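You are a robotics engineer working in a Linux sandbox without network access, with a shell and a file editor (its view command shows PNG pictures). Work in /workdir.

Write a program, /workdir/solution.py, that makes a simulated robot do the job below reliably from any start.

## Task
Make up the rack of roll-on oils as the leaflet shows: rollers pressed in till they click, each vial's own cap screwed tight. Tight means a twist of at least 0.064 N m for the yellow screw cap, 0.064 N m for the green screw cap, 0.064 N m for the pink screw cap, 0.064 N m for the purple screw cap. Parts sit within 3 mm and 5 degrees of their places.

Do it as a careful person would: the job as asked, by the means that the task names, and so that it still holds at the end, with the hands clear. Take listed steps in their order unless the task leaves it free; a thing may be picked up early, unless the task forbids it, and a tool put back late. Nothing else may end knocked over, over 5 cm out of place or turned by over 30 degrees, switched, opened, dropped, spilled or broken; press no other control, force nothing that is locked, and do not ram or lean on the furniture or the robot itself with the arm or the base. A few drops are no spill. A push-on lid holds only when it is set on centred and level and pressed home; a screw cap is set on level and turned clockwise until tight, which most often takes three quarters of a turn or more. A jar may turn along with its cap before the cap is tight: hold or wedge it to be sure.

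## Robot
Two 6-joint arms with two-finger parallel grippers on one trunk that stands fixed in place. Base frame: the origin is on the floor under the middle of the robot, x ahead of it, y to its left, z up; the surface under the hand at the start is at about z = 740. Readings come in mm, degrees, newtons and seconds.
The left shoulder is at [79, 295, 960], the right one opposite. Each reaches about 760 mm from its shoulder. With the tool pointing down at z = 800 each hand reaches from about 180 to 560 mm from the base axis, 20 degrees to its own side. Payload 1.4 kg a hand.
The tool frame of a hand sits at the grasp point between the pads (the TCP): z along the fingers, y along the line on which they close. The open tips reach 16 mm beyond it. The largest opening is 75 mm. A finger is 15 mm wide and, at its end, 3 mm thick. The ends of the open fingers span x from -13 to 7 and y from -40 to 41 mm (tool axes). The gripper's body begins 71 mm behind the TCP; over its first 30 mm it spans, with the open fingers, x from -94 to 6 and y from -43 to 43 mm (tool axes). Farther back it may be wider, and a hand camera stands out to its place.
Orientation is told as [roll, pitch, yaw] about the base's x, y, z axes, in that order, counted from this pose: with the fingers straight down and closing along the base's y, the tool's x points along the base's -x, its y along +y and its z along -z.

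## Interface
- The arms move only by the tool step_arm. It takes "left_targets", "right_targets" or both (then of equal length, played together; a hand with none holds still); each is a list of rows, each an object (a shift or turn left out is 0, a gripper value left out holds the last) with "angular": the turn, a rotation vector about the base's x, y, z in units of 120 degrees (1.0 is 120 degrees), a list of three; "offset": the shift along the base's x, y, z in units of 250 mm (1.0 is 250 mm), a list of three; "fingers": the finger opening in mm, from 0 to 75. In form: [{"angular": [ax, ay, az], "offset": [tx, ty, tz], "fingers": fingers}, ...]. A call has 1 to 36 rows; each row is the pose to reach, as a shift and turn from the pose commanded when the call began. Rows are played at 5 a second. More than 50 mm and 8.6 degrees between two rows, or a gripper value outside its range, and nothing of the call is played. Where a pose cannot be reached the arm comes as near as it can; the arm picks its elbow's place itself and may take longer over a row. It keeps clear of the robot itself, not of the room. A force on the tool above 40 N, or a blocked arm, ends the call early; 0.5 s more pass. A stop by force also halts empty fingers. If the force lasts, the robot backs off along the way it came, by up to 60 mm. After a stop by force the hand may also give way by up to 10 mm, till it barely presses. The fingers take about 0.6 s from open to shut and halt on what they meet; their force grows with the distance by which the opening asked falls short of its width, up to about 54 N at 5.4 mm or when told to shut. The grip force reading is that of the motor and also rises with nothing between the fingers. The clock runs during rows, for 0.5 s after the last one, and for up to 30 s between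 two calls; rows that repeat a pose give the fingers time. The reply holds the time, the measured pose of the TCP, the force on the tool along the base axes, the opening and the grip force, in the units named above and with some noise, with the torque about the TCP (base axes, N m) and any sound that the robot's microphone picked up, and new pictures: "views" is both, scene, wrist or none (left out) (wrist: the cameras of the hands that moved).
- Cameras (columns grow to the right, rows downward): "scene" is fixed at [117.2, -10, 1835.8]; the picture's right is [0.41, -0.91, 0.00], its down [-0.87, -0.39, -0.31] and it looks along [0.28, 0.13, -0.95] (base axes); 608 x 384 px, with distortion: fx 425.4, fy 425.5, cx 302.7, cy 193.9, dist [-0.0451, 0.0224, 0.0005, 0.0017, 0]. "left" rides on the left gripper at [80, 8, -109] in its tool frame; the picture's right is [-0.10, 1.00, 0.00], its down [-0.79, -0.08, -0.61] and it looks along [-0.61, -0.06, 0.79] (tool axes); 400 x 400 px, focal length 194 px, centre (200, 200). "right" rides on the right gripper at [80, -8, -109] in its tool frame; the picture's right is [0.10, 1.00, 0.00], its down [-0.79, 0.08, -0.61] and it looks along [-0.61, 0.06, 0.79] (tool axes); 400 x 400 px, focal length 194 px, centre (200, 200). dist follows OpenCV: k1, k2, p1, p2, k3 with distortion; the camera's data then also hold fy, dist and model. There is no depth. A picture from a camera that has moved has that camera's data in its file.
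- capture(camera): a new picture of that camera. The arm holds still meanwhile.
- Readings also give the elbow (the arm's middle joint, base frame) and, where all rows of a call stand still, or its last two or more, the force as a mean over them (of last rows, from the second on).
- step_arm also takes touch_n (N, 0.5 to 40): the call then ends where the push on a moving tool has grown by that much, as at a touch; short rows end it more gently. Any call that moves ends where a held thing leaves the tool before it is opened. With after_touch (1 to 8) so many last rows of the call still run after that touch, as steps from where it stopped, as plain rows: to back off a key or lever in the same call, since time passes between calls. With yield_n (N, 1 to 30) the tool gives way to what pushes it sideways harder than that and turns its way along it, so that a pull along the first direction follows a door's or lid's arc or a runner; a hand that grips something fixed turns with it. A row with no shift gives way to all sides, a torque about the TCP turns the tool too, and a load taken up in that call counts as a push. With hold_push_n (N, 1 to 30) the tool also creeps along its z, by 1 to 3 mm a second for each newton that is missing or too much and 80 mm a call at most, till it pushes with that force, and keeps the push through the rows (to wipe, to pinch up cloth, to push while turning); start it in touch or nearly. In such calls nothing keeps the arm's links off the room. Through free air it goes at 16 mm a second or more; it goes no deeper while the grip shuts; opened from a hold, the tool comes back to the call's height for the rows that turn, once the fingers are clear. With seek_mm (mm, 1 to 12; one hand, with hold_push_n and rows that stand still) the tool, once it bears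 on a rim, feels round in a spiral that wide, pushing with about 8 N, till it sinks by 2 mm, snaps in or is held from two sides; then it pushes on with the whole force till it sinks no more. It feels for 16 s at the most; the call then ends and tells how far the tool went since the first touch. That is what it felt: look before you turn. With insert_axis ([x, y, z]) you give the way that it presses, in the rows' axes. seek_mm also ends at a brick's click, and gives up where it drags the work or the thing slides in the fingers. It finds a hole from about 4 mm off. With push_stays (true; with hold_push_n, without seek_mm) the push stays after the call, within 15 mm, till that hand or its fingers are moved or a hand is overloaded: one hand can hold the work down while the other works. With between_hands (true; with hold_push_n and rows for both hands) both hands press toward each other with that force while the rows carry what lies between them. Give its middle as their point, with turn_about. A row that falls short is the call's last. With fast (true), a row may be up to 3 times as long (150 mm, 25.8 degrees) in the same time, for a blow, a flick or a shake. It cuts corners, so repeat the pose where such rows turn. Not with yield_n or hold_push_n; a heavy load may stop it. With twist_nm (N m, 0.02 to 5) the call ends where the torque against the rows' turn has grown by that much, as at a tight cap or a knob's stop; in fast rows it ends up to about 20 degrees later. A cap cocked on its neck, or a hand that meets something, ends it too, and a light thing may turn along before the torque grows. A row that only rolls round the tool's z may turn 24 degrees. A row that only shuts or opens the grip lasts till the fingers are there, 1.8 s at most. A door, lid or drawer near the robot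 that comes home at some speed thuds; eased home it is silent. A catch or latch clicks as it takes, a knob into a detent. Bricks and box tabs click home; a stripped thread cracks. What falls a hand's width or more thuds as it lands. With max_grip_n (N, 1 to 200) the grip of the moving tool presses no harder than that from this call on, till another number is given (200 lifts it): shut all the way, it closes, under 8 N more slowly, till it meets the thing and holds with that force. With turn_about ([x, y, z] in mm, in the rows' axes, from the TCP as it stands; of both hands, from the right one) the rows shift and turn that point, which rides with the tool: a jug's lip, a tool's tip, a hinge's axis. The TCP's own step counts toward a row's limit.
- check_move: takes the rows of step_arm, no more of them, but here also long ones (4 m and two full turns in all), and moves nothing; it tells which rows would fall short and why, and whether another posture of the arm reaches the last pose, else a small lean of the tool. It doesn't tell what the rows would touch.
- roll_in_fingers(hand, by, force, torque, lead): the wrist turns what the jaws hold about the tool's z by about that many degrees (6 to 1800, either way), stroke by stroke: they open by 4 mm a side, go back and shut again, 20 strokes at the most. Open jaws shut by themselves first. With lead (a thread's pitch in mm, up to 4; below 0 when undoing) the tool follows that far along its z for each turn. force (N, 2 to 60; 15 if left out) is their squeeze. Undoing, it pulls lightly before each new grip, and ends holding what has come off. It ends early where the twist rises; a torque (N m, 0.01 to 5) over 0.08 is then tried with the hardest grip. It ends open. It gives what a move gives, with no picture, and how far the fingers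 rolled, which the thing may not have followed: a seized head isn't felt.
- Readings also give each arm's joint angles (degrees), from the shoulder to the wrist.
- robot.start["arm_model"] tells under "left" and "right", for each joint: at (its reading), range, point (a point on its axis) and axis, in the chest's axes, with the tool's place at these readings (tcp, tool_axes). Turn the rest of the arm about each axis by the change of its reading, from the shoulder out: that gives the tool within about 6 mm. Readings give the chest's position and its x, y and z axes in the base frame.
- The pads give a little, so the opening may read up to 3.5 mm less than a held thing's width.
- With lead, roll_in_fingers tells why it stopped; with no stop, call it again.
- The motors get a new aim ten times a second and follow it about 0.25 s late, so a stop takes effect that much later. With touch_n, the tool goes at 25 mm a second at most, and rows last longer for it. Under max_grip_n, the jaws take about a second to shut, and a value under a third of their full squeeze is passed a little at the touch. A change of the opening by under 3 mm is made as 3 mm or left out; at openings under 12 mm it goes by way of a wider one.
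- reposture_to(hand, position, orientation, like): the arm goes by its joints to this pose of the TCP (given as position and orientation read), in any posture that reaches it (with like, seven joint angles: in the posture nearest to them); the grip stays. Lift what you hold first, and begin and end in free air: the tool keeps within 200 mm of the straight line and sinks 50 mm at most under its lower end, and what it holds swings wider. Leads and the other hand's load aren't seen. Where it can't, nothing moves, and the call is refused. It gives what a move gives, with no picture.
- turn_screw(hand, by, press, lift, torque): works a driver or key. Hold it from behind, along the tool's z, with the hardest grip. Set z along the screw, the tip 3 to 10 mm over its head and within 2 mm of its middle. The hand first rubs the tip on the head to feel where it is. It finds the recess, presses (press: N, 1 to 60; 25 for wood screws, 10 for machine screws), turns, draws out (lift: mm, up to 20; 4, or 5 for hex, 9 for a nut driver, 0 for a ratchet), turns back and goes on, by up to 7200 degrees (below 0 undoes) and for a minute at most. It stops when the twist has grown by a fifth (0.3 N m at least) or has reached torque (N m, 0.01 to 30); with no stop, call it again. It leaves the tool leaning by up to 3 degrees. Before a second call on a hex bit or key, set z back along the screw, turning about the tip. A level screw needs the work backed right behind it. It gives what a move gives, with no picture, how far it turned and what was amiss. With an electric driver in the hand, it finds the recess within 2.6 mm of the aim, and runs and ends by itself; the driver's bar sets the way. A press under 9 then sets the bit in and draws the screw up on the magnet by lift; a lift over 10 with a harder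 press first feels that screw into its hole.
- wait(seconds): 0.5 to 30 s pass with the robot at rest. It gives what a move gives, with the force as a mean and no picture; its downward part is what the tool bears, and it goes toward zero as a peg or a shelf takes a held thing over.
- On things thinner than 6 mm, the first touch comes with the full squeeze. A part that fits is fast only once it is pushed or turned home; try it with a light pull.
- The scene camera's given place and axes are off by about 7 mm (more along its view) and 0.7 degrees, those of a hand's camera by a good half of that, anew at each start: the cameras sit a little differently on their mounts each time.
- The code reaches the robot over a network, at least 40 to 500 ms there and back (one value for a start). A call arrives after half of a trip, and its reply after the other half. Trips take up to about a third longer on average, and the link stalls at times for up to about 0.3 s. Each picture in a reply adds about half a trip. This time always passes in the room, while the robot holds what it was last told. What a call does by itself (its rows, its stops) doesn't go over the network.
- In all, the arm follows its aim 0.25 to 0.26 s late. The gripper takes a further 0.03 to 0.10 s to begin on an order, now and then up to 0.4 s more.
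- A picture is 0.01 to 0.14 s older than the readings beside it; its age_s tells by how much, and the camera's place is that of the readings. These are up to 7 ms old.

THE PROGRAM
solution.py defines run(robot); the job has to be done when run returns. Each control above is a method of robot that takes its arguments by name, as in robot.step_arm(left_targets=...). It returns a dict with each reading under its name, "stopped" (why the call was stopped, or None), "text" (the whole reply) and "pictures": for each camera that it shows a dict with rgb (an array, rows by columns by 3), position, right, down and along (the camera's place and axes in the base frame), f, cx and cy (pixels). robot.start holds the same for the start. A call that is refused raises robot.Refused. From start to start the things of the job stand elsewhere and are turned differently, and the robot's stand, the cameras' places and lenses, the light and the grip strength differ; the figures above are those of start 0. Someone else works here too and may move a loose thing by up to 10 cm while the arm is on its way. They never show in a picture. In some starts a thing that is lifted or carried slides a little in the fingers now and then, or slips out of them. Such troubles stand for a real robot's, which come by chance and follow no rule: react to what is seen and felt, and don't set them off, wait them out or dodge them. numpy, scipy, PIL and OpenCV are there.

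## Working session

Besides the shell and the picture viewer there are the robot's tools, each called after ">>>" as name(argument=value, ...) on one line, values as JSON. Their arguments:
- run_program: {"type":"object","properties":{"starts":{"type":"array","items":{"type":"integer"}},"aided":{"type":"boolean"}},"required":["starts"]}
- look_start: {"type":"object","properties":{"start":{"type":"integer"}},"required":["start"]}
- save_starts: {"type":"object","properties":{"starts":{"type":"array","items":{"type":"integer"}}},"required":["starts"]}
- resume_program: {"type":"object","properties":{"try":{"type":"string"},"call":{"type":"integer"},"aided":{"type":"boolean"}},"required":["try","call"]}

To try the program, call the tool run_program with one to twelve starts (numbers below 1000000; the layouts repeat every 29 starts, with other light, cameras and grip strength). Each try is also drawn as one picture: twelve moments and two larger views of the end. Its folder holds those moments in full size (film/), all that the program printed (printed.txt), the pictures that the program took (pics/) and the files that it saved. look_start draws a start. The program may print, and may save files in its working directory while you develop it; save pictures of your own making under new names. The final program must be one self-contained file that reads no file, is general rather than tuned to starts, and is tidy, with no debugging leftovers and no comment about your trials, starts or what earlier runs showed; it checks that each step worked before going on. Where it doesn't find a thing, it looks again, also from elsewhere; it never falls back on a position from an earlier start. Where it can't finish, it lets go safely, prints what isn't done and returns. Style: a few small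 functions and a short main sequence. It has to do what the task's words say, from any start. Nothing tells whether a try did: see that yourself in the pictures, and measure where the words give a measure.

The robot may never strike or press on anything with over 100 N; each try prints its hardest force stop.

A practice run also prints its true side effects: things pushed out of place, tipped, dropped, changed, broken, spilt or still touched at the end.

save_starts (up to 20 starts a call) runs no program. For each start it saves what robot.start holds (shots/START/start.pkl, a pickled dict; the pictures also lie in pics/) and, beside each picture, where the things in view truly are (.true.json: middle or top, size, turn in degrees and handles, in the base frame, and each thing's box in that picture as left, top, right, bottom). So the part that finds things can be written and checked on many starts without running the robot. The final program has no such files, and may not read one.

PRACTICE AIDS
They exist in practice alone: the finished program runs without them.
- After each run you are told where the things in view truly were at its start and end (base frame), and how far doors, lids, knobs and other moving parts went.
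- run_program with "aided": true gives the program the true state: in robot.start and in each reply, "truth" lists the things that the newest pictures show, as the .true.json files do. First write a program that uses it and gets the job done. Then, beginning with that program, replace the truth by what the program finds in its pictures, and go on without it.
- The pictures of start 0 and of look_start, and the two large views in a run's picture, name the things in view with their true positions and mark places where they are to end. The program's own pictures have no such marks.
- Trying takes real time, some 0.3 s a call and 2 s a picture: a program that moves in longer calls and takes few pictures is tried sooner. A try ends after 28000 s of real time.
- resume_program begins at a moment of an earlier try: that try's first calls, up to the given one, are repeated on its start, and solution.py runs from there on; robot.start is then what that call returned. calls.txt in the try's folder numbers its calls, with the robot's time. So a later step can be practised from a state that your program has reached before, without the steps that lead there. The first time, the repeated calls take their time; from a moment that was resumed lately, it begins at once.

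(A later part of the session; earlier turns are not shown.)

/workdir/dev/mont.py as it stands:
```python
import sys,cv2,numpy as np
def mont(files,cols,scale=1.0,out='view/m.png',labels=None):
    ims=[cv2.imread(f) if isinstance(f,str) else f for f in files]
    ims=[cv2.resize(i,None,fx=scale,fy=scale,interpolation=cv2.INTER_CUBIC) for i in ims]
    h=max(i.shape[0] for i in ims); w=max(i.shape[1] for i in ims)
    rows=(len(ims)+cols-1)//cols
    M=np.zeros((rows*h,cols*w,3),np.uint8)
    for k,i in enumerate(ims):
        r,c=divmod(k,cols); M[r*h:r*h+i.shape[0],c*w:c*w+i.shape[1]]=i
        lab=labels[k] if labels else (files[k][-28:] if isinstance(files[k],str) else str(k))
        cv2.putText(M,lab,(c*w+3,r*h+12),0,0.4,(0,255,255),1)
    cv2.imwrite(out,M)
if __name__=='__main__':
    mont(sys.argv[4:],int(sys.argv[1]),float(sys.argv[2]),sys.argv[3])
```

```bash
cd /workdir; cat > dev/core.py <<'E'
import numpy as np, pickle, os, time
from scipy.spatial.transform import Rotation as Rot
DOWN=np.diag([-1.,1,-1])
SIDE={'left':1,'right':-1}
LO=np.array([-148,-88,2,-88,2,-118.]);HI=np.array([173,118,175,88,178,118.])
def rv(v): return Rot.from_rotvec(v,degrees=True).as_matrix()
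def rx(a): return rv([a,0,0])
def ry(a): return rv([0,a,0])
def rz(a): return rv([0,0,a])
def rpy(a): return Rot.from_euler('xyz',a,degrees=True).as_matrix()@DOWN
def ori(yaw,lean,roll=0): return rz(yaw)@ry(-lean)@rx(roll)@DOWN
def fk(h,q,full=False):
    s=SIDE[h]
    R=rz(-s*q[0]);p=np.array([60,300*s,960.])+R@[20,0,0];pts=[p]
    R=R@ry(q[1]);p=p+R@[0,0,264];pts.append(p)
    R=R@ry(q[2]-90);p=p+R@[245,0,60];pts.append(p)
    R=R@ry(q[3]-90);p=p+R@[0,0,-74];pts.append(p)
    R=R@rx(s*(q[4]-90))@rz(s*q[5]);p=p+R@[-44,0,-166.3]
    return (p,R@DOWN,pts) if full else (p,R@DOWN)
def ik(h,p,R):
    s=SIDE[h];w=np.asarray(p)-R@[44,0,166.3]-[60,300*s,960]
    az=np.degrees(np.arctan2(w[1],w[0]))
    th,a,b=Rot.from_matrix(rz(-az)@R@DOWN).as_euler('YXZ',degrees=True)
    x=np.hypot(w[0],w[1])-20+74*np.sin(np.radians(th));z=w[2]+74*np.cos(np.radians(th))
    l1,l2=264,np.hypot(245,60);d=np.hypot(x,z)
    c=(d*d-l1*l1-l2*l2)/(2*l1*l2)
    if abs(c)>1: return None
    e=np.arccos(c);q2=np.degrees(np.arctan2(x,z)-np.arctan2(l2*np.sin(e),l1+l2*np.cos(e)))
    q3=np.degrees(e)+np.degrees(np.arctan2(60,245))
    return np.array([-s*az,q2,q3,th-q2-q3+180,90+s*a,s*b])
def ok(h,p,R,m=3):
    q=ik(h,p,R)
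    return q is not None and (q>LO+m).all() and (q<HI-m).all() and q[2]>22
def joints(o,h): return np.array(o[h+'_joint angles'])[[0,1,3,4,5,6]]
class Rob:
    def __init__(s,robot):
        s.r=robot;s.o=robot.start;s.log=[];s.cmd={h:s.pose(h) for h in SIDE};s.rec('start',{},s.o)
    def pose(s,h): return np.array(s.o[h+'_position']),rpy(s.o[h+'_orientation'])
    def q(s,h): return joints(s.o,h)
    def rec(s,name,k,o):
        s.log.append(dict(name=name,args=k,o=o,cmd=dict(s.cmd),wall=time.time()))
    def save(s): pickle.dump(s.log,open('log.pkl','wb'))
    def call(s,name,**k):
        o=getattr(s.r,name)(**k)
        if 'left_position' in o: s.o=o
        s.rec(name,k,o);return o
    def rows(s,h,path,f=None):
        p0,R0=s.cmd[h];rows=[]
        for p,R in path:
            r={'offset':list((p-p0)/250),'angular':list(Rot.from_matrix(R@R0.T).as_rotvec(degrees=True)/120)}
            if f is not None:r['fingers']=f
            rows.append(r)
        return rows
    def play(s,h,path,f=None,**k):
        while path:
            part,path=path[:36],path[36:]
            rows=s.rows(h,part,f);s.cmd[h]=part[-1]
            kk=dict(k)
            if path: kk.pop('views',None)
            o=s.call('step_arm',**{h+'_targets':rows},**kk)
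            if o['stopped'] or 'out of reach' in o['text']:
                print('!!',o['stopped'],[l for l in o['text'].split('\n') if 'reach' in l or 'stopped' in l]);s.cmd[h]=s.pose(h);break
        return o
    def line(s,h,p,R,step=30,hold=2):
        p0,R0=s.cmd[h];p=np.array(p,float);w=Rot.from_matrix(R@R0.T).as_rotvec(degrees=True)
        n=max(1,int(np.ceil(max(np.linalg.norm(p-p0)/step,np.linalg.norm(w)/7))))
        return [(p0+(p-p0)*i/n,rv(w*i/n)@R0) for i in list(range(1,n+1))+[n]*hold]
    def go(s,h,p,R,f=None,step=30,hold=2,**k): return s.play(h,s.line(h,p,R,step,hold),f,**k)
    def goj(s,h,p,R,f=None,hold=2,**k):
        q0=ik(h,*s.cmd[h]);q1=ik(h,p,R)
        n=1
        while True:
            path=[fk(h,q0+(q1-q0)*i/n) for i in range(n+1)]
            if all(np.linalg.norm(a[0]-b[0])<35 and Rot.from_matrix(a[1]@b[1].T).magnitude()<np.radians(8) for a,b in zip(path,path[1:])):break
            n+=1
        return s.play(h,path[1:]+[path[-1]]*hold,f,**k)
E
cat > dev/t1.py <<'E'
from core import *
np.set_printoptions(precision=2,suppress=True,linewidth=160)
for s in range(4):
  st=pickle.load(open(f'/workdir/shots/{s}/start.pkl','rb'))
  for h in SIDE:
    q=joints(st,h);p,R=fk(h,q);print(p-st[h+'_position'],Rot.from_matrix(R@rpy(st[h+'_orientation']).T).as_rotvec(degrees=True),ik(h,p,R)-q)
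for z in [750,765,800,830,870,920]:
  for lean in [-45,-30,-15,0,15,30,45,60]:
    out=[]
    for yaw in [0,45,90,110]:
        rs=[r for r in range(150,800,5) if ok('left',np.array([60+r,300,z]),ori(yaw,lean))]
        out.append((min(rs),max(rs)) if rs else None)
    print(z,lean,out)
E
cd dev; python3 t1.py
```

```text
[-0.21 -0.1   0.25] [ 0.   0.  -0.1] [-0. -0.  0.  0.  0. -0.]
[-0.18  0.11 -0.35] [ 0.02  0.17 -0.  ] [ 0.  0.  0. -0. -0.  0.]
[-0.02 -0.18 -0.22] [-0.    0.05  0.  ] [ 0.  0. -0.  0.  0. -0.]
[-0.24 -0.38 -0.16] [-0.05  0.08  0.  ] [ 0.  0.  0. -0.  0.  0.]
[ 0.06  0.22 -0.13] [ 0.01  0.02 -0.1 ] [ 0.  0.  0. -0.  0.  0.]
[ 0.04 -0.03 -0.24] [ 0.08 -0.02 -0.  ] [-0.  0. -0.  0.  0. -0.]
[-0.33 -0.18 -0.1 ] [ 0.01  0.04 -0.  ] [ 0. -0. -0.  0.  0.  0.]
[-0.03  0.22 -0.14] [-0.05  0.04 -0.  ] [ 0.  0.  0. -0. -0.  0.]
750 -45 [(150, 270), (150, 320), (150, 485), (150, 570)]
750 -30 [(150, 350), (150, 395), (150, 510), (150, 565)]
750 -15 [(150, 425), (150, 455), (150, 520), (150, 560)]
750 0 [(150, 490), (150, 500), (150, 530), (150, 545)]
750 15 [(150, 550), (150, 545), (150, 530), (150, 525)]
750 30 [(200, 615), (165, 590), (150, 525), None]
750 45 [(260, 670), (190, 630), (265, 515), None]
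750 60 [(335, 715), (150, 665), None, None]
765 -45 [(150, 265), (150, 315), (150, 490), (150, 570)]
765 -30 [(150, 345), (150, 390), (150, 510), (150, 570)]
765 -15 [(150, 420), (150, 450), (150, 520), (150, 560)]
765 0 [(150, 485), (150, 500), (150, 530), (150, 545)]
765 15 [(150, 550), (150, 545), (150, 530), (150, 525)]
765 30 [(195, 615), (160, 590), (150, 525), None]
765 45 [(260, 670), (185, 630), (265, 510), None]
765 60 [(320, 715), (150, 665), None, None]
800 -45 [(150, 250), (150, 300), (150, 485), (150, 570)]
800 -30 [(150, 330), (150, 380), (150, 505), (150, 565)]
800 -15 [(150, 410), (150, 445), (150, 520), (150, 555)]
800 0 [(150, 480), (150, 495), (150, 525), (150, 540)]
800 15 [(150, 545), (150, 540), (150, 525), (150, 515)]
800 30 [(175, 610), (150, 585), (150, 520), None]
800 45 [(250, 670), (155, 625), (265, 505), None]
800 60 [(305, 720), (150, 665), None, None]
830 -45 [(150, 230), (150, 285), (150, 480), (150, 570)]
830 -30 [(150, 315), (150, 360), (150, 500), (150, 565)]
830 -15 [(150, 400), (150, 430), (150, 515), (150, 550)]
830 0 [(150, 475), (150, 490), (150, 520), (150, 535)]
830 15 [(150, 540), (150, 535), (150, 520), (150, 505)]
830 30 [(150, 605), (150, 580), (150, 515), None]
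830 45 [(230, 665), (150, 625), (265, 495), None]
830 60 [(305, 720), (150, 665), None, None]
870 -45 [(150, 195), (150, 245), (150, 465), (150, 565)]
870 -30 [(150, 280), (150, 330), (150, 490), (150, 555)]
870 -15 [(150, 375), (150, 410), (150, 500), (150, 540)]
870 0 [(150, 460), (150, 475), (150, 505), (150, 520)]
870 15 [(150, 530), (150, 525), (150, 505), (150, 485)]
870 30 [(150, 595), (150, 570), (150, 495), None]
870 45 [(150, 660), (150, 615), (265, 475), None]
870 60 [(280, 715), (150, 660), None, None]
920 -45 [None, (150, 160), (150, 430), (150, 555)]
920 -30 [(150, 210), (150, 270), (150, 460), (150, 540)]
920 -15 [(150, 325), (150, 365), (150, 470), (150, 520)]
920 0 [(150, 430), (150, 445), (150, 475), (150, 490)]
920 15 [(150, 510), (150, 505), (150, 470), (150, 445)]
920 30 [(150, 580), (150, 550), (150, 460), None]
920 45 [(150, 645), (150, 600), (265, 430), None]
920 60 [(180, 705), (150, 650), None, None]
```

```bash
cd /workdir; cat > solution.py <<'E'
import sys; sys.path.insert(0,'/workdir/dev')
from core import *
def run(robot):
    r=Rob(robot);t0=time.time()
    rng=np.random.default_rng(1)
    park={h:(np.array([230,500*SIDE[h],960.]),ori(50*SIDE[h],0)) for h in SIDE}
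    for h in SIDE:r.goj(h,*park[h])
    r.call('capture',camera='scene')
    for h in SIDE:
        n=0
        while n<22:
            p=np.array([rng.uniform(330,600),rng.uniform(-150,450) if h=='left' else rng.uniform(-350,200),rng.uniform(865,930)])
            az=np.degrees(np.arctan2(p[1]-300*SIDE[h],p[0]-60))
            R=ori(az+rng.uniform(-100,100),rng.uniform(-35,35))
            if not ok(h,p,R,8) or abs(R[2,2])<0.7 or ik(h,p,R)[2]<35:continue
            n+=1
            up=r.cmd[h][0]
            r.goj(h,p,R,f=[75,40,20,0][n%4],hold=4,views='wrist')
        r.goj(h,*park[h])
    print('wall',time.time()-t0)
    r.save()
E
```

```text
(no output)
```

>>> run_program(starts=[0,29,2,13], aided=true)

```text
start 0: the program ran to its end; ended at 191 s after 49 calls; force stops 0; side effects: none; picture: runs/005_start0/film.png
truly, at the start (base frame, mm): bamboo base middle [445.0, 180.0, 763.0], turned -90.0 degrees; hole plate middle [545.0, 190.0, 756.0], turned -90.0 degrees; yellow oil vial middle [449.0, 343.0, 786.0], turned 5.0 degrees; green oil vial middle [436.0, 510.0, 786.0], turned 180.0 degrees; pink oil vial middle [560.0, 422.0, 786.0], turned -50.0 degrees; purple oil vial middle [345.0, 548.0, 754.0], turned -92.0 degrees; roller insert middle [614.0, 27.0, 760.0], turned 141.0 degrees; yellow screw cap middle [652.0, -51.0, 753.0], turned -89.0 degrees; roller insert middle [621.0, 168.0, 760.0], turned -127.0 degrees; green screw cap middle [349.0, 7.0, 753.0], turned 92.0 degrees; roller insert middle [614.0, -113.0, 760.0], turned -22.0 degrees; pink screw cap middle [506.0, -123.0, 763.0], turned 4.0 degrees; roller insert middle [656.0, -164.0, 748.0], turned 71.0 degrees; purple screw cap middle [319.0, -41.0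, 754.0], turned 16.0 degrees; oil board middle [505.0, 180.0, 744.0], turned -90.0 degrees; roller block middle [560.0, -48.0, 755.0], turned -90.0 degrees
truly, at the end (base frame, mm): bamboo base middle [445.0, 180.0, 763.0], turned -90.0 degrees; hole plate middle [545.0, 190.0, 756.0], turned -90.0 degrees; yellow oil vial middle [449.0, 343.0, 786.0], turned 5.0 degrees; green oil vial middle [436.0, 510.0, 786.0], turned 180.0 degrees; pink oil vial middle [560.0, 422.0, 786.0], turned -50.0 degrees; purple oil vial middle [345.0, 548.0, 754.0], turned -92.0 degrees; roller insert middle [614.0, 27.0, 760.0], turned 141.0 degrees; yellow screw cap middle [652.0, -51.0, 753.0], turned -89.0 degrees; roller insert middle [621.0, 168.0, 760.0], turned -127.0 degrees; green screw cap middle [349.0, 7.0, 753.0], turned 92.0 degrees; roller insert middle [614.0, -113.0, 760.0], turned -22.0 degrees; pink screw cap middle [506.0, -123.0, 763.0], turned 4.0 degrees; roller insert middle [656.0, -164.0, 748.0], turned 71.0 degrees; purple screw cap middle [319.0, -41.0, 754.0], turned 16.0 degrees
wall 161.90807461738586

start 29: the program ran to its end; ended at 195 s after 49 calls; force stops 0; side effects: none; picture: runs/005_start29/film.png
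truly, at the start (base frame, mm): bamboo base middle [445.0, 180.0, 763.0], turned -90.0 degrees; hole plate middle [545.0, 190.0, 756.0], turned -90.0 degrees; yellow oil vial middle [449.0, 343.0, 786.0], turned 5.0 degrees; green oil vial middle [436.0, 510.0, 786.0], turned 180.0 degrees; pink oil vial middle [560.0, 422.0, 786.0], turned -50.0 degrees; purple oil vial middle [345.0, 548.0, 754.0], turned -92.0 degrees; roller insert middle [614.0, 27.0, 760.0], turned 141.0 degrees; yellow screw cap middle [652.0, -51.0, 753.0], turned -89.0 degrees; roller insert middle [621.0, 168.0, 760.0], turned -127.0 degrees; green screw cap middle [349.0, 7.0, 753.0], turned 92.0 degrees; pink screw cap middle [506.0, -123.0, 763.0], turned 4.0 degrees; roller insert middle [656.0, -164.0, 748.0], turned 71.0 degrees; purple screw cap middle [319.0, -41.0, 754.0], turned 16.0 degrees; oil board middle [505.0, 180.0, 744.0], turned -90.0 degrees; roller block middle [560.0, -48.0, 755.0], turned -90.0 degrees
truly, at the end (base frame, mm): bamboo base middle [445.0, 180.0, 763.0], turned -90.0 degrees; hole plate middle [545.0, 190.0, 756.0], turned -90.0 degrees; yellow oil vial middle [449.0, 343.0, 786.0], turned 5.0 degrees; green oil vial middle [436.0, 510.0, 786.0], turned 180.0 degrees; pink oil vial middle [560.0, 422.0, 786.0], turned -50.0 degrees; purple oil vial middle [345.0, 548.0, 754.0], turned -92.0 degrees; roller insert middle [621.0, 168.0, 760.0], turned -127.0 degrees; green screw cap middle [349.0, 7.0, 753.0], turned 92.0 degrees; pink screw cap middle [506.0, -123.0, 763.0], turned 4.0 degrees; purple screw cap middle [319.0, -41.0, 754.0], turned 16.0 degrees
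wall 158.1689896583557

start 2: the program ran to its end; ended at 204 s after 49 calls; force stops 0; side effects: none; picture: runs/005_start2/film.png
truly, at the start (base frame, mm): bamboo base middle [445.0, 80.0, 763.0], turned -90.0 degrees; hole plate middle [545.0, 90.0, 756.0], turned -90.0 degrees; yellow oil vial middle [457.0, 285.0, 786.0], turned -123.0 degrees; green oil vial middle [397.0, 307.0, 786.0], turned -122.0 degrees; pink oil vial middle [619.0, 328.0, 786.0], turned -16.0 degrees; purple oil vial middle [390.0, 359.0, 786.0], turned 102.0 degrees; roller insert middle [612.0, 43.0, 760.0], turned 67.0 degrees; yellow screw cap middle [460.0, -177.0, 763.0], turned 11.0 degrees; roller insert middle [648.0, -70.0, 751.0], turned -179.0 degrees; green screw cap middle [659.0, -231.0, 753.0], turned -86.0 degrees; roller insert middle [479.0, -119.0, 760.0], turned -173.0 degrees; pink screw cap middle [506.0, -231.0, 763.0], turned -34.0 degrees; roller insert middle [640.0, -146.0, 748.0], turned 75.0 degrees; purple screw cap middle [302.0, -128.0, 754.0], turned 56.0 degrees; oil board middle [505.0, 80.0, 744.0], turned -90.0 degrees; roller block middle [560.0, -148.0, 755.0], turned -90.0 degrees
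truly, at the end (base frame, mm): bamboo base middle [445.0, 80.0, 763.0], turned -90.0 degrees; hole plate middle [545.0, 90.0, 756.0], turned -90.0 degrees; yellow oil vial middle [457.0, 285.0, 786.0], turned -123.0 degrees; green oil vial middle [397.0, 307.0, 786.0], turned -122.0 degrees; pink oil vial middle [619.0, 328.0, 786.0], turned -16.0 degrees; purple oil vial middle [390.0, 359.0, 786.0], turned 102.0 degrees; roller insert middle [612.0, 43.0, 760.0], turned 67.0 degrees; yellow screw cap middle [460.0, -177.0, 763.0], turned 11.0 degrees; roller insert middle [648.0, -70.0, 751.0], turned -179.0 degrees; green screw cap middle [659.0, -231.0, 753.0], turned -86.0 degrees; roller insert middle [479.0, -119.0, 760.0], turned -173.0 degrees; pink screw cap middle [506.0, -231.0, 763.0], turned -34.0 degrees; roller insert middle [640.0, -146.0, 748.0], turned 75.0 degrees; purple screw cap middle [302.0, -128.0, 754.0], turned 56.0 degrees
wall 176.96489262580872

start 13: the program ran to its end; ended at 185 s after 49 calls; force stops 0; side effects: none; picture: runs/005_start13/film.png
truly, at the start (base frame, mm): bamboo base middle [445.0, 80.0, 763.0], turned -90.0 degrees; hole plate middle [545.0, 90.0, 756.0], turned -90.0 degrees; yellow oil vial middle [462.0, 261.0, 786.0], turned 69.0 degrees; green oil vial middle [448.0, 396.0, 786.0], turned 45.0 degrees; pink oil vial middle [578.0, 352.0, 786.0], turned -142.0 degrees; purple oil vial middle [347.0, 128.0, 754.0], turned 96.0 degrees; roller insert middle [674.0, 56.0, 748.0], turned 159.0 degrees; yellow screw cap middle [511.0, -100.0, 763.0], turned 176.0 degrees; roller insert middle [600.0, 96.0, 760.0], turned 55.0 degrees; green screw cap middle [387.0, -46.0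, 763.0], turned -11.0 degrees; roller insert middle [622.0, -193.0, 760.0], turned 127.0 degrees; pink screw cap middle [461.0, -248.0, 763.0], turned -8.0 degrees; roller insert middle [453.0, -76.0, 760.0], turned 131.0 degrees; purple screw cap middle [432.0, -148.0, 763.0], turned 44.0 degrees; oil board middle [505.0, 80.0, 744.0], turned -90.0 degrees; roller block middle [560.0, -148.0, 755.0], turned -90.0 degrees
truly, at the end (base frame, mm): bamboo base middle [445.0, 80.0, 763.0], turned -90.0 degrees; hole plate middle [545.0, 90.0, 756.0], turned -90.0 degrees; yellow oil vial middle [462.0, 261.0, 786.0], turned 69.0 degrees; green oil vial middle [448.0, 396.0, 786.0], turned 45.0 degrees; pink oil vial middle [578.0, 352.0, 786.0], turned -142.0 degrees; purple oil vial middle [347.0, 128.0, 754.0], turned 96.0 degrees; roller insert middle [674.0, 56.0, 748.0], turned 159.0 degrees; yellow screw cap middle [511.0, -100.0, 763.0], turned 176.0 degrees; roller insert middle [600.0, 96.0, 760.0], turned 55.0 degrees; green screw cap middle [387.0, -46.0, 763.0], turned -11.0 degrees; roller insert middle [622.0, -193.0, 760.0], turned 127.0 degrees; pink screw cap middle [461.0, -248.0, 763.0], turned -8.0 degrees; roller insert middle [453.0, -76.0, 760.0], turned 131.0 degrees; purple screw cap middle [432.0, -148.0, 763.0], turned 44.0 degrees
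wall 148.77542209625244
```

```bash
cd /workdir; ls runs; tail -n 3 runs/*/printed.txt | cut -c1-200
```

```text
002_start1
004_start0
005_start0
005_start13
005_start2
005_start29
==> runs/004_start0/printed.txt <==
chest position: [0.0, -0.0, 959.9]
chest axes: [[1.0, 0.0, 0.0], [0.0, 1.0, 0.0], [0.0, 0.0, 1.0]]
stops so far: 1

==> runs/005_start0/printed.txt <==
wall 161.90807461738586

==> runs/005_start13/printed.txt <==
wall 148.77542209625244

==> runs/005_start2/printed.txt <==
wall 176.96489262580872

==> runs/005_start29/printed.txt <==
wall 158.1689896583557
```

```bash
cd /workdir; cat > dev/t2.py <<'E'
from core import *
from mont import mont
import cv2
np.set_printoptions(precision=2,suppress=True,linewidth=160)
L=pickle.load(open('/workdir/runs/005_start13/log.pkl','rb'))
ims=[];lab=[]
for i,e in enumerate(L):
    for c,p in e['o'].get('pictures',{}).items():
        if c!='scene' and i>0:
            ims.append(p['rgb'][...,::-1].copy());lab.append(f'{i}{c}')
            o=e['o'];pc,Rc=e['cmd'][c]
            if i%2==0:print(i,c,o[c+'_position']-pc,joints(o,c)-ik(c,pc,Rc),o[c+'_ft_force'],o[c+'_grip_width'])
print(L[5]['o'].keys());print(L[5]['o']['truth'][:2] if isinstance(L[5]['o']['truth'],list) else L[5]['o']['truth'])
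mont(ims[:10]+ims[22:32],5,1,'/workdir/view/m.png',lab[:10]+lab[22:32])
E
cd dev; python3 t2.py
```

```text
4 left [-3.29  0.52  0.13] [-0.15 -0.62  0.95 -0.29  0.33 -0.41] [-1.1, -0.5, -0.2] 40.0
6 left [-1.16 -2.78 -1.44] [ 0.27 -0.01  0.34 -0.11 -0.13  0.02] [0.7, 0.2, -0.4] 0.0
8 left [ 1.28 -0.64 -1.18] [ 0.17  0.38 -0.16 -0.11 -0.1  -0.22] [0.3, -0.3, 0.6] 40.0
10 left [ 0.36 -1.63 -0.06] [ 0.31  0.26 -0.31  0.12  0.26  0.33] [0.7, -0.1, -0.1] 0.0
12 left [ 0.87 -1.19  1.21] [ 0.36 -0.28  0.12 -0.14  0.22  0.21] [-1.7, -0.4, -0.6] 40.0
14 left [ 0.12 -0.1  -2.56] [ 0.17  0.72 -0.56  0.39  0.41 -0.25] [0.5, 0.4, 0.5] 0.0
16 left [-1.62 -2.02 -0.36] [ 0.28  0.14 -0.09  0.36 -0.2  -0.09] [0.6, -0.4, 0.1] 39.8
18 left [ 0.58 -0.82  0.86] [ 0.16 -0.31  0.24 -0.31  0.03 -0.01] [-1.2, -0.6, -0.1] 0.0
20 left [ 2.75 -1.22  2.76] [ 0.36 -0.   -0.61  0.25  0.01 -0.07] [-0.3, -0.7, 0.3] 40.0
22 left [ 1.09  2.48 -0.8 ] [-0.02  0.71 -0.77  0.28  0.44 -0.43] [1.1, 0.6, 0.1] 0.0
24 left [-1.17  2.3   1.35] [-0.14 -0.9   1.15 -0.41  0.11  0.42] [-0.3, 1.1, 1.5] 40.0
28 right [1.21 1.4  0.05] [ 0.15  0.33 -0.5   0.03  0.12  0.45] [-0.8, 0.4, 0.1] 20.0
30 right [-0.48  0.2  -0.14] [ 0.09  0.07  0.    0.04  0.08 -0.31] [0.1, 0.1, -0.4] 75.0
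32 right [ 0.29 -1.42 -3.19] [-0.26  0.2   0.41 -0.3  -0.19  0.27] [0.0, 0.0, -0.1] 20.0
34 right [ 0.76 -0.12  1.91] [ 0.11 -0.07 -0.27  0.06  0.37  0.35] [-0.4, -0.3, 0.1] 75.0
36 right [-0.27 -0.29 -1.18] [-0.02  0.28 -0.19  0.29  0.06 -0.07] [1.2, 0.5, 0.7] 20.0
38 right [ 0.93 -0.82 -1.03] [-0.05  0.58 -0.59  0.42  0.29  0.1 ] [0.2, 0.7, -0.2] 74.9
40 right [-1.12  0.35  0.31] [ 0.2  -0.26  0.27 -0.15  0.37 -0.1 ] [-1.2, -0.7, 0.4] 19.9
42 right [ 0.88 -1.36 -2.71] [-0.4   0.61 -0.21 -0.01 -0.35 -0.39] [1.7, -0.3, 0.0] 75.0
44 right [0.1  0.7  0.36] [ 0.26  0.3  -0.45  0.38  0.18  0.39] [0.5, 0.1, -0.7] 20.0
46 right [ 2.46  2.74 -5.  ] [ 0.34  1.31 -1.1  -0.02  0.31  0.41] [2.0, 1.4, 0.6] 75.0
48 right [ 2.98 -0.48 -1.18] [-0.25  0.3  -0.28 -0.27  0.02 -0.27] [2.7, 0.9, -0.1] 20.0
dict_keys(['stopped', 'text', 'time_s', 'left_position', 'left_orientation', 'left_ft_force', 'left_mean force', 'left_wrist_torque', 'left_grip_width', 'left_grip_force', 'left_joint angles', 'left_elbow', 'right_position', 'right_orientation', 'right_ft_force', 'right_mean force', 'right_wrist_torque', 'right_grip_width', 'right_grip_force', 'right_joint angles', 'right_elbow', "left joints allow a turn about the tool's z of", 'chest position', 'chest axes', 'truth', 'pictures'])
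[{'name': 'bamboo base', 'centre': [445.0, 80.0, 763.0], 'size': [238.0, 56.0, 28.0], 'yaw': -90.0, 'tilt': 0, 'foot_top_z': [749.0, 777.0]}, {'name': 'hole plate', 'centre': [545.0, 90.0, 756.0], 'size': [226.0, 46.0, 14.0], 'yaw': -90.0, 'tilt': 0, 'foot_top_z': [749.0, 763.0]}]
```

View /workdir/view/m.png

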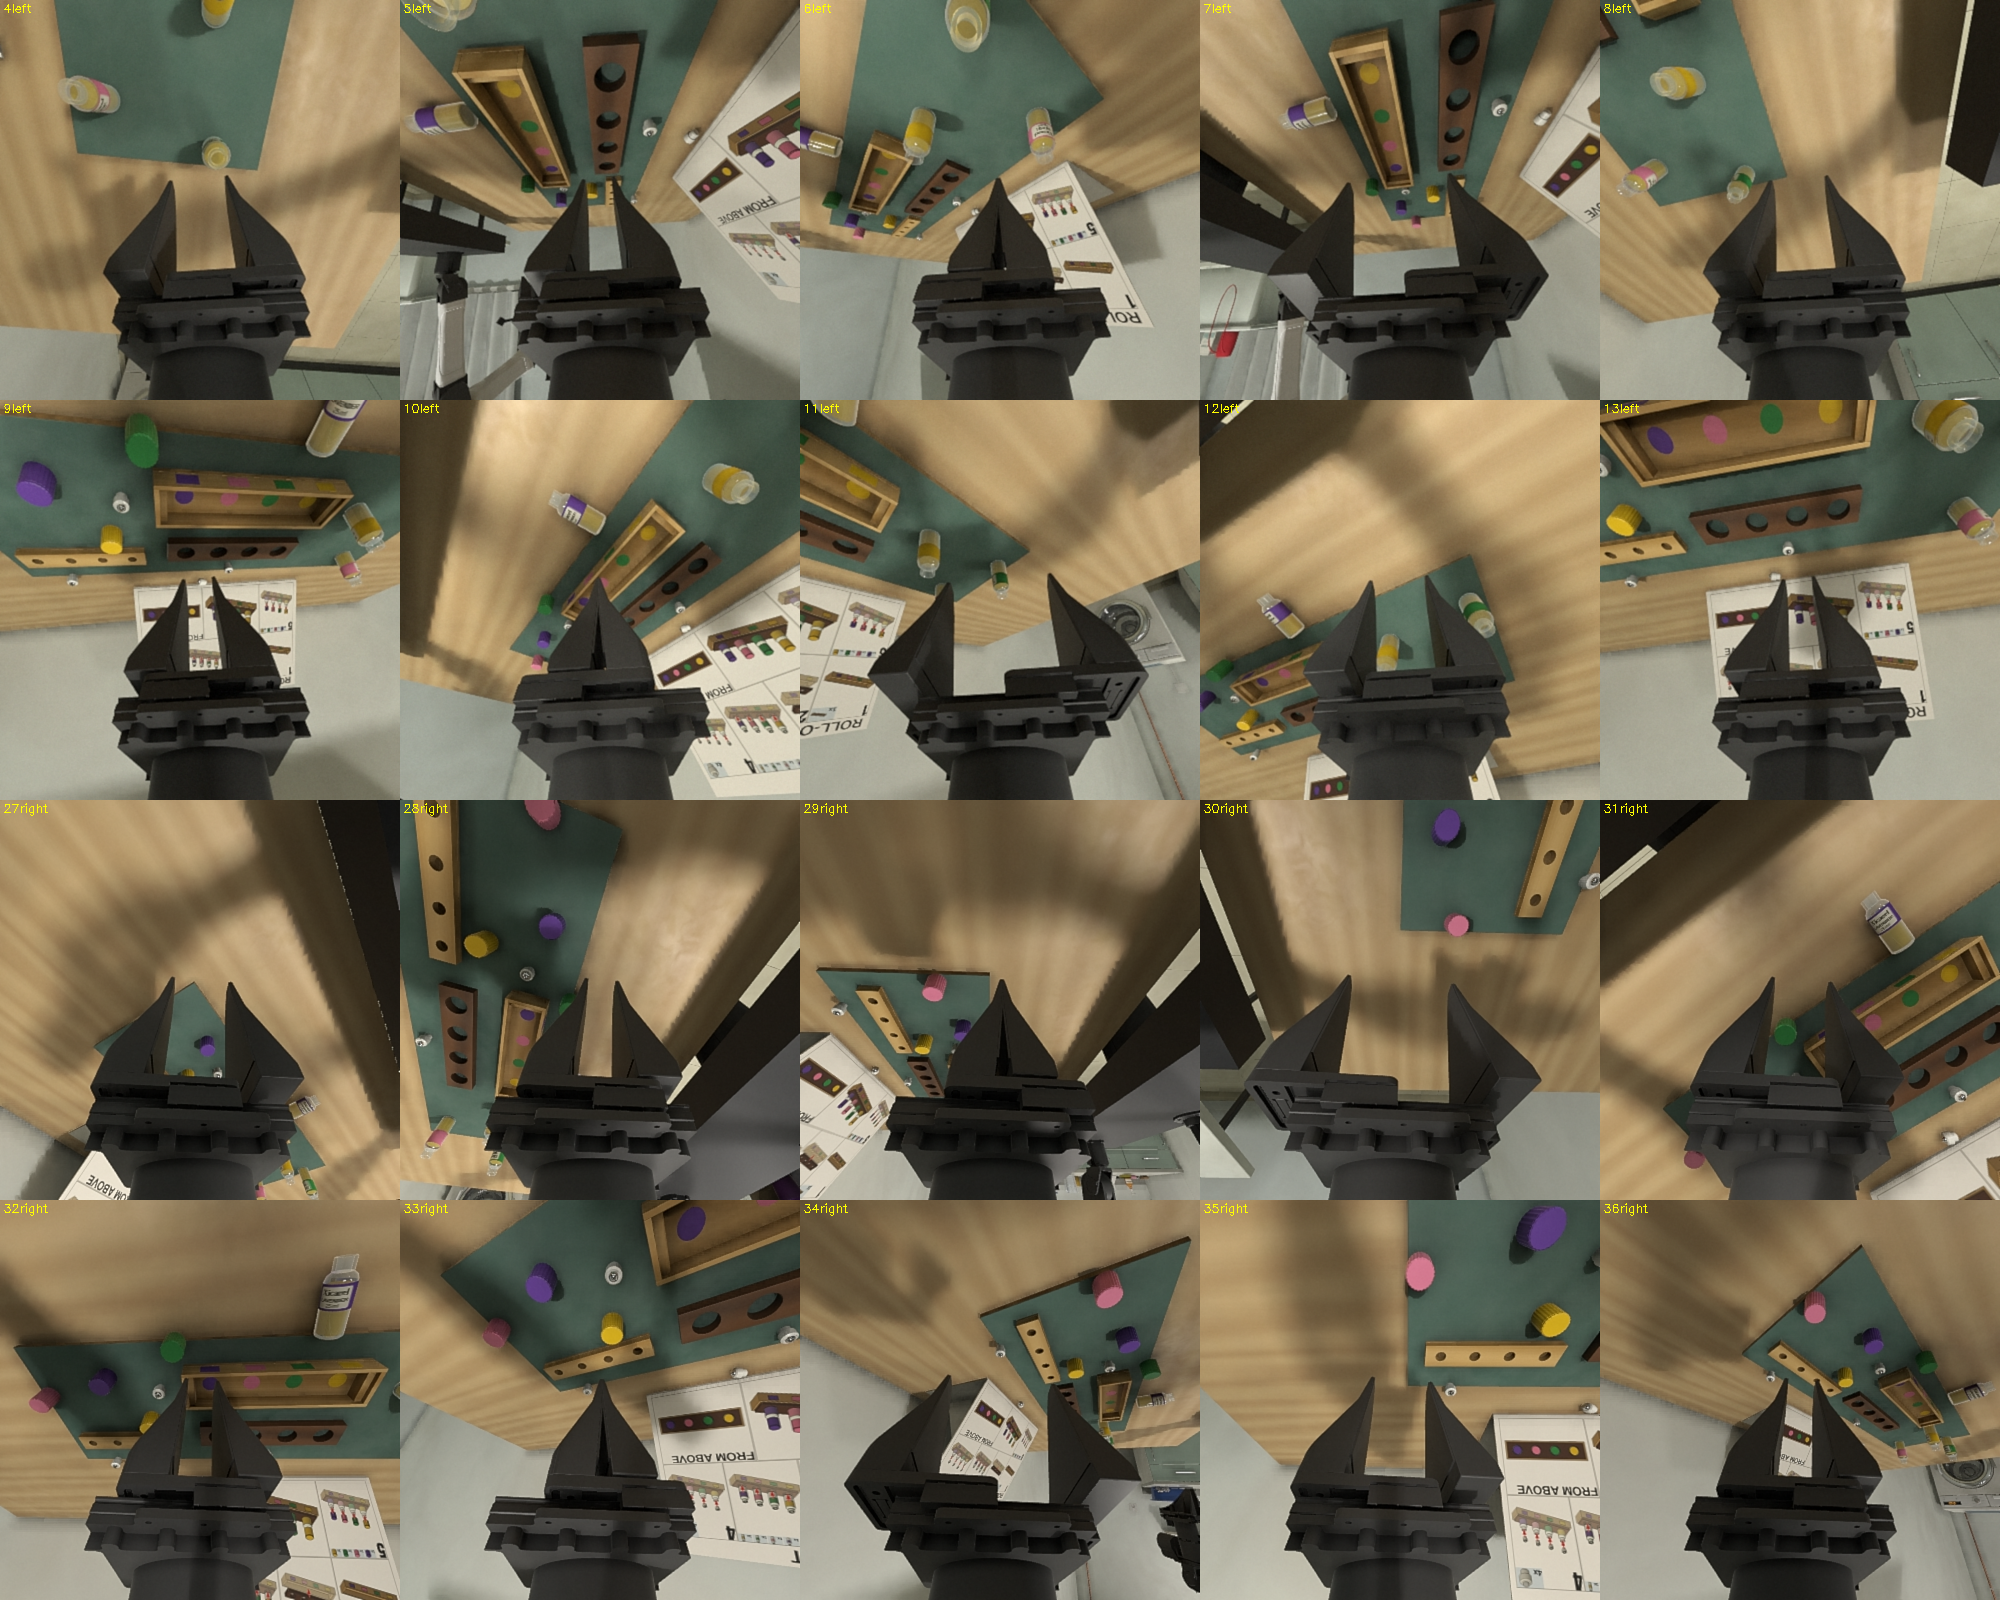

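```bash
cd /workdir; cat > dev/ov.py <<'E'
from core import *
from mont import mont
import cv2
np.set_printoptions(precision=2,suppress=True,linewidth=160)
def cam(p): return np.array(p['position']),np.array([p['right'],p['down'],p['along']]).T
def proj(C,X,f=194.1):
    Y=(np.asarray(X)-C[0])@C[1];z=np.maximum(Y[...,2:],1e-3);return Y[...,:2]/z*f+199.5,Y[...,2]
def rect(a,b,z,n=30):
    t=np.linspace(-1,1,n)[:,None];c=np.array([[a,b,z],[-a,b,z],[-a,-b,z],[a,-b,z]])
    return np.concatenate([(c[i]+c[(i+1)%4])/2+t*(c[(i+1)%4]-c[i])/2 for i in range(4)])
def circ(x,y,z,r,n=24):
    t=np.linspace(0,2*np.pi,n,endpoint=False);return np.c_[x+r*np.cos(t),y+r*np.sin(t),np.full(n,z)]
def model(tr):
    out=[]
    for t in tr:
        c=np.array(t['centre']);c[2]=0;R=rz(t['yaw']);n=t['name']
        if n=='oil board':P=[rect(340,120,749,100)]
        elif n=='bamboo base':P=[rect(119,28,777)]+[circ(x,0,753,10) for x in(-75,-25,25,75)]
        elif n=='hole plate':P=[rect(113,23,763)]+[circ(x,0,763,15) for x in(-75,-25,25,75)]
        elif n=='roller block':P=[rect(88,16,762)]
        else:continue
        out.append(np.concatenate(P)@R.T+c)
    return np.concatenate(out)
def truth(L):
    d={}
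    for e in L:
        for t in e['o'].get('truth',[]):d.setdefault((t['name'],tuple(np.round(np.array(t['centre'])/8))),t)
    return list(d.values())
def draw(im,uv,s,col=(255,0,255)):
    for u in uv:
        if np.abs(u).max()<1000:cv2.circle(im,tuple(np.round(((u+.5)*s-.5)*16).astype(int)),12,col,-1,cv2.LINE_AA,4)
if __name__=='__main__':
    ims=[]
    for run in ['005_start13','005_start0']:
        L=pickle.load(open(f'/workdir/runs/{run}/log.pkl','rb'));X=model(truth(L))
        for i in [5,13,33]:
            (c,p),=L[i]['o']['pictures'].items()
            im=cv2.resize(p['rgb'][...,::-1],None,fx=1.6,fy=1.6,interpolation=cv2.INTER_CUBIC);uv,z=proj(cam(p),X);draw(im,uv[z>10],1.6);ims.append(im[:400])
    mont(ims,3,1,'/workdir/view/m.png')
E
cd dev; python3 ov.py
```

```text
(no output)
```

View /workdir/view/m.png

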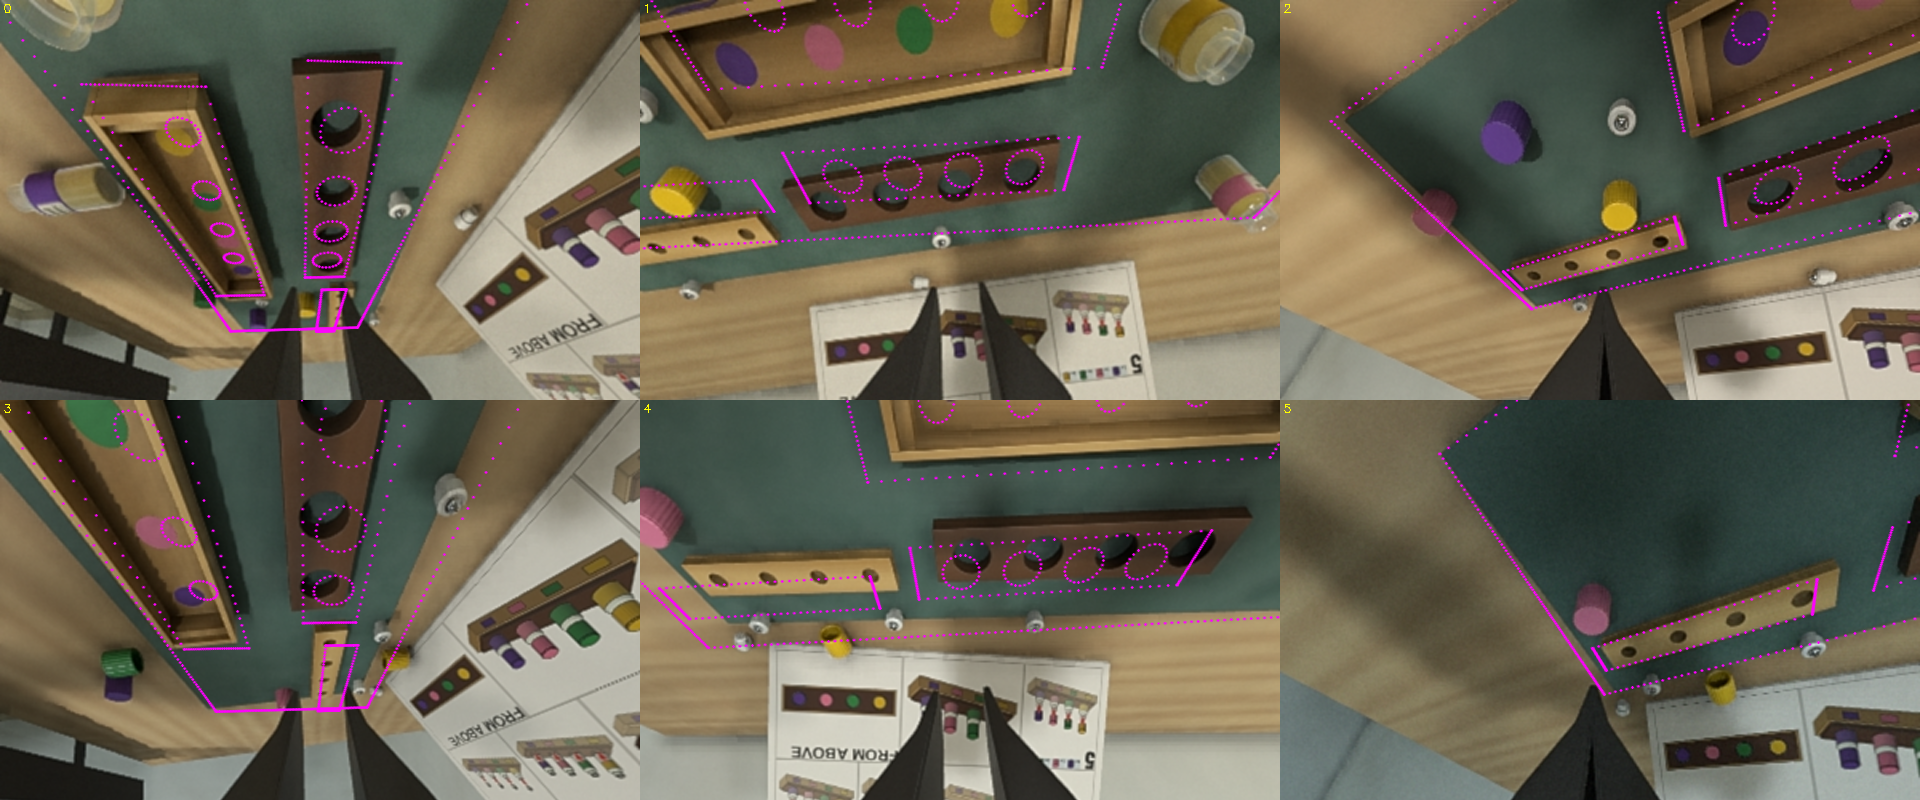

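```bash
cd /workdir; cat > dev/t3.py <<'E'
from ov import *
# chromaticity histograms of the wrist cams over starts
ims=[]
for run in ['005_start13','005_start0','005_start29','005_start2']:
    L=pickle.load(open(f'/workdir/runs/{run}/log.pkl','rb'))
    for h in SIDE:
        px=np.concatenate([e['o']['pictures'][h]['rgb'][:180].reshape(-1,3) for e in L if h in e['o'].get('pictures',{})]).astype(float)
        px=px[px.max(1)>45]
        l=np.log(px+6);u=l[:,0]-l[:,1];v=l[:,2]-l[:,1]
        n=200;iu=np.clip(((u+1.5)/3*n).astype(int),0,n-1);iv=np.clip(((v+2)/3.2*n).astype(int),0,n-1)
        H=np.zeros((n,n));np.add.at(H,(iv,iu),1);C=np.zeros((n,n,3));np.add.at(C,(iv,iu),px)
        C/=np.maximum(C.max(2,keepdims=True),1);im=(C*np.clip(np.log1p(H)/6,0,1)[...,None]*255).astype(np.uint8)[...,::-1]
        im=cv2.resize(im,None,fx=2,fy=2,interpolation=cv2.INTER_NEAREST)
        for a in [-1,-.5,0,.5,1]:
            x=int((a+1.5)/3*400);y=int((a+2)/3.2*400);im[::4,x]=120;im[y,::4]=120
        ims.append(im)
mont(ims,4,1,'/workdir/view/m.png')
E
cd dev; python3 t3.py
```

```text
(no output)
```

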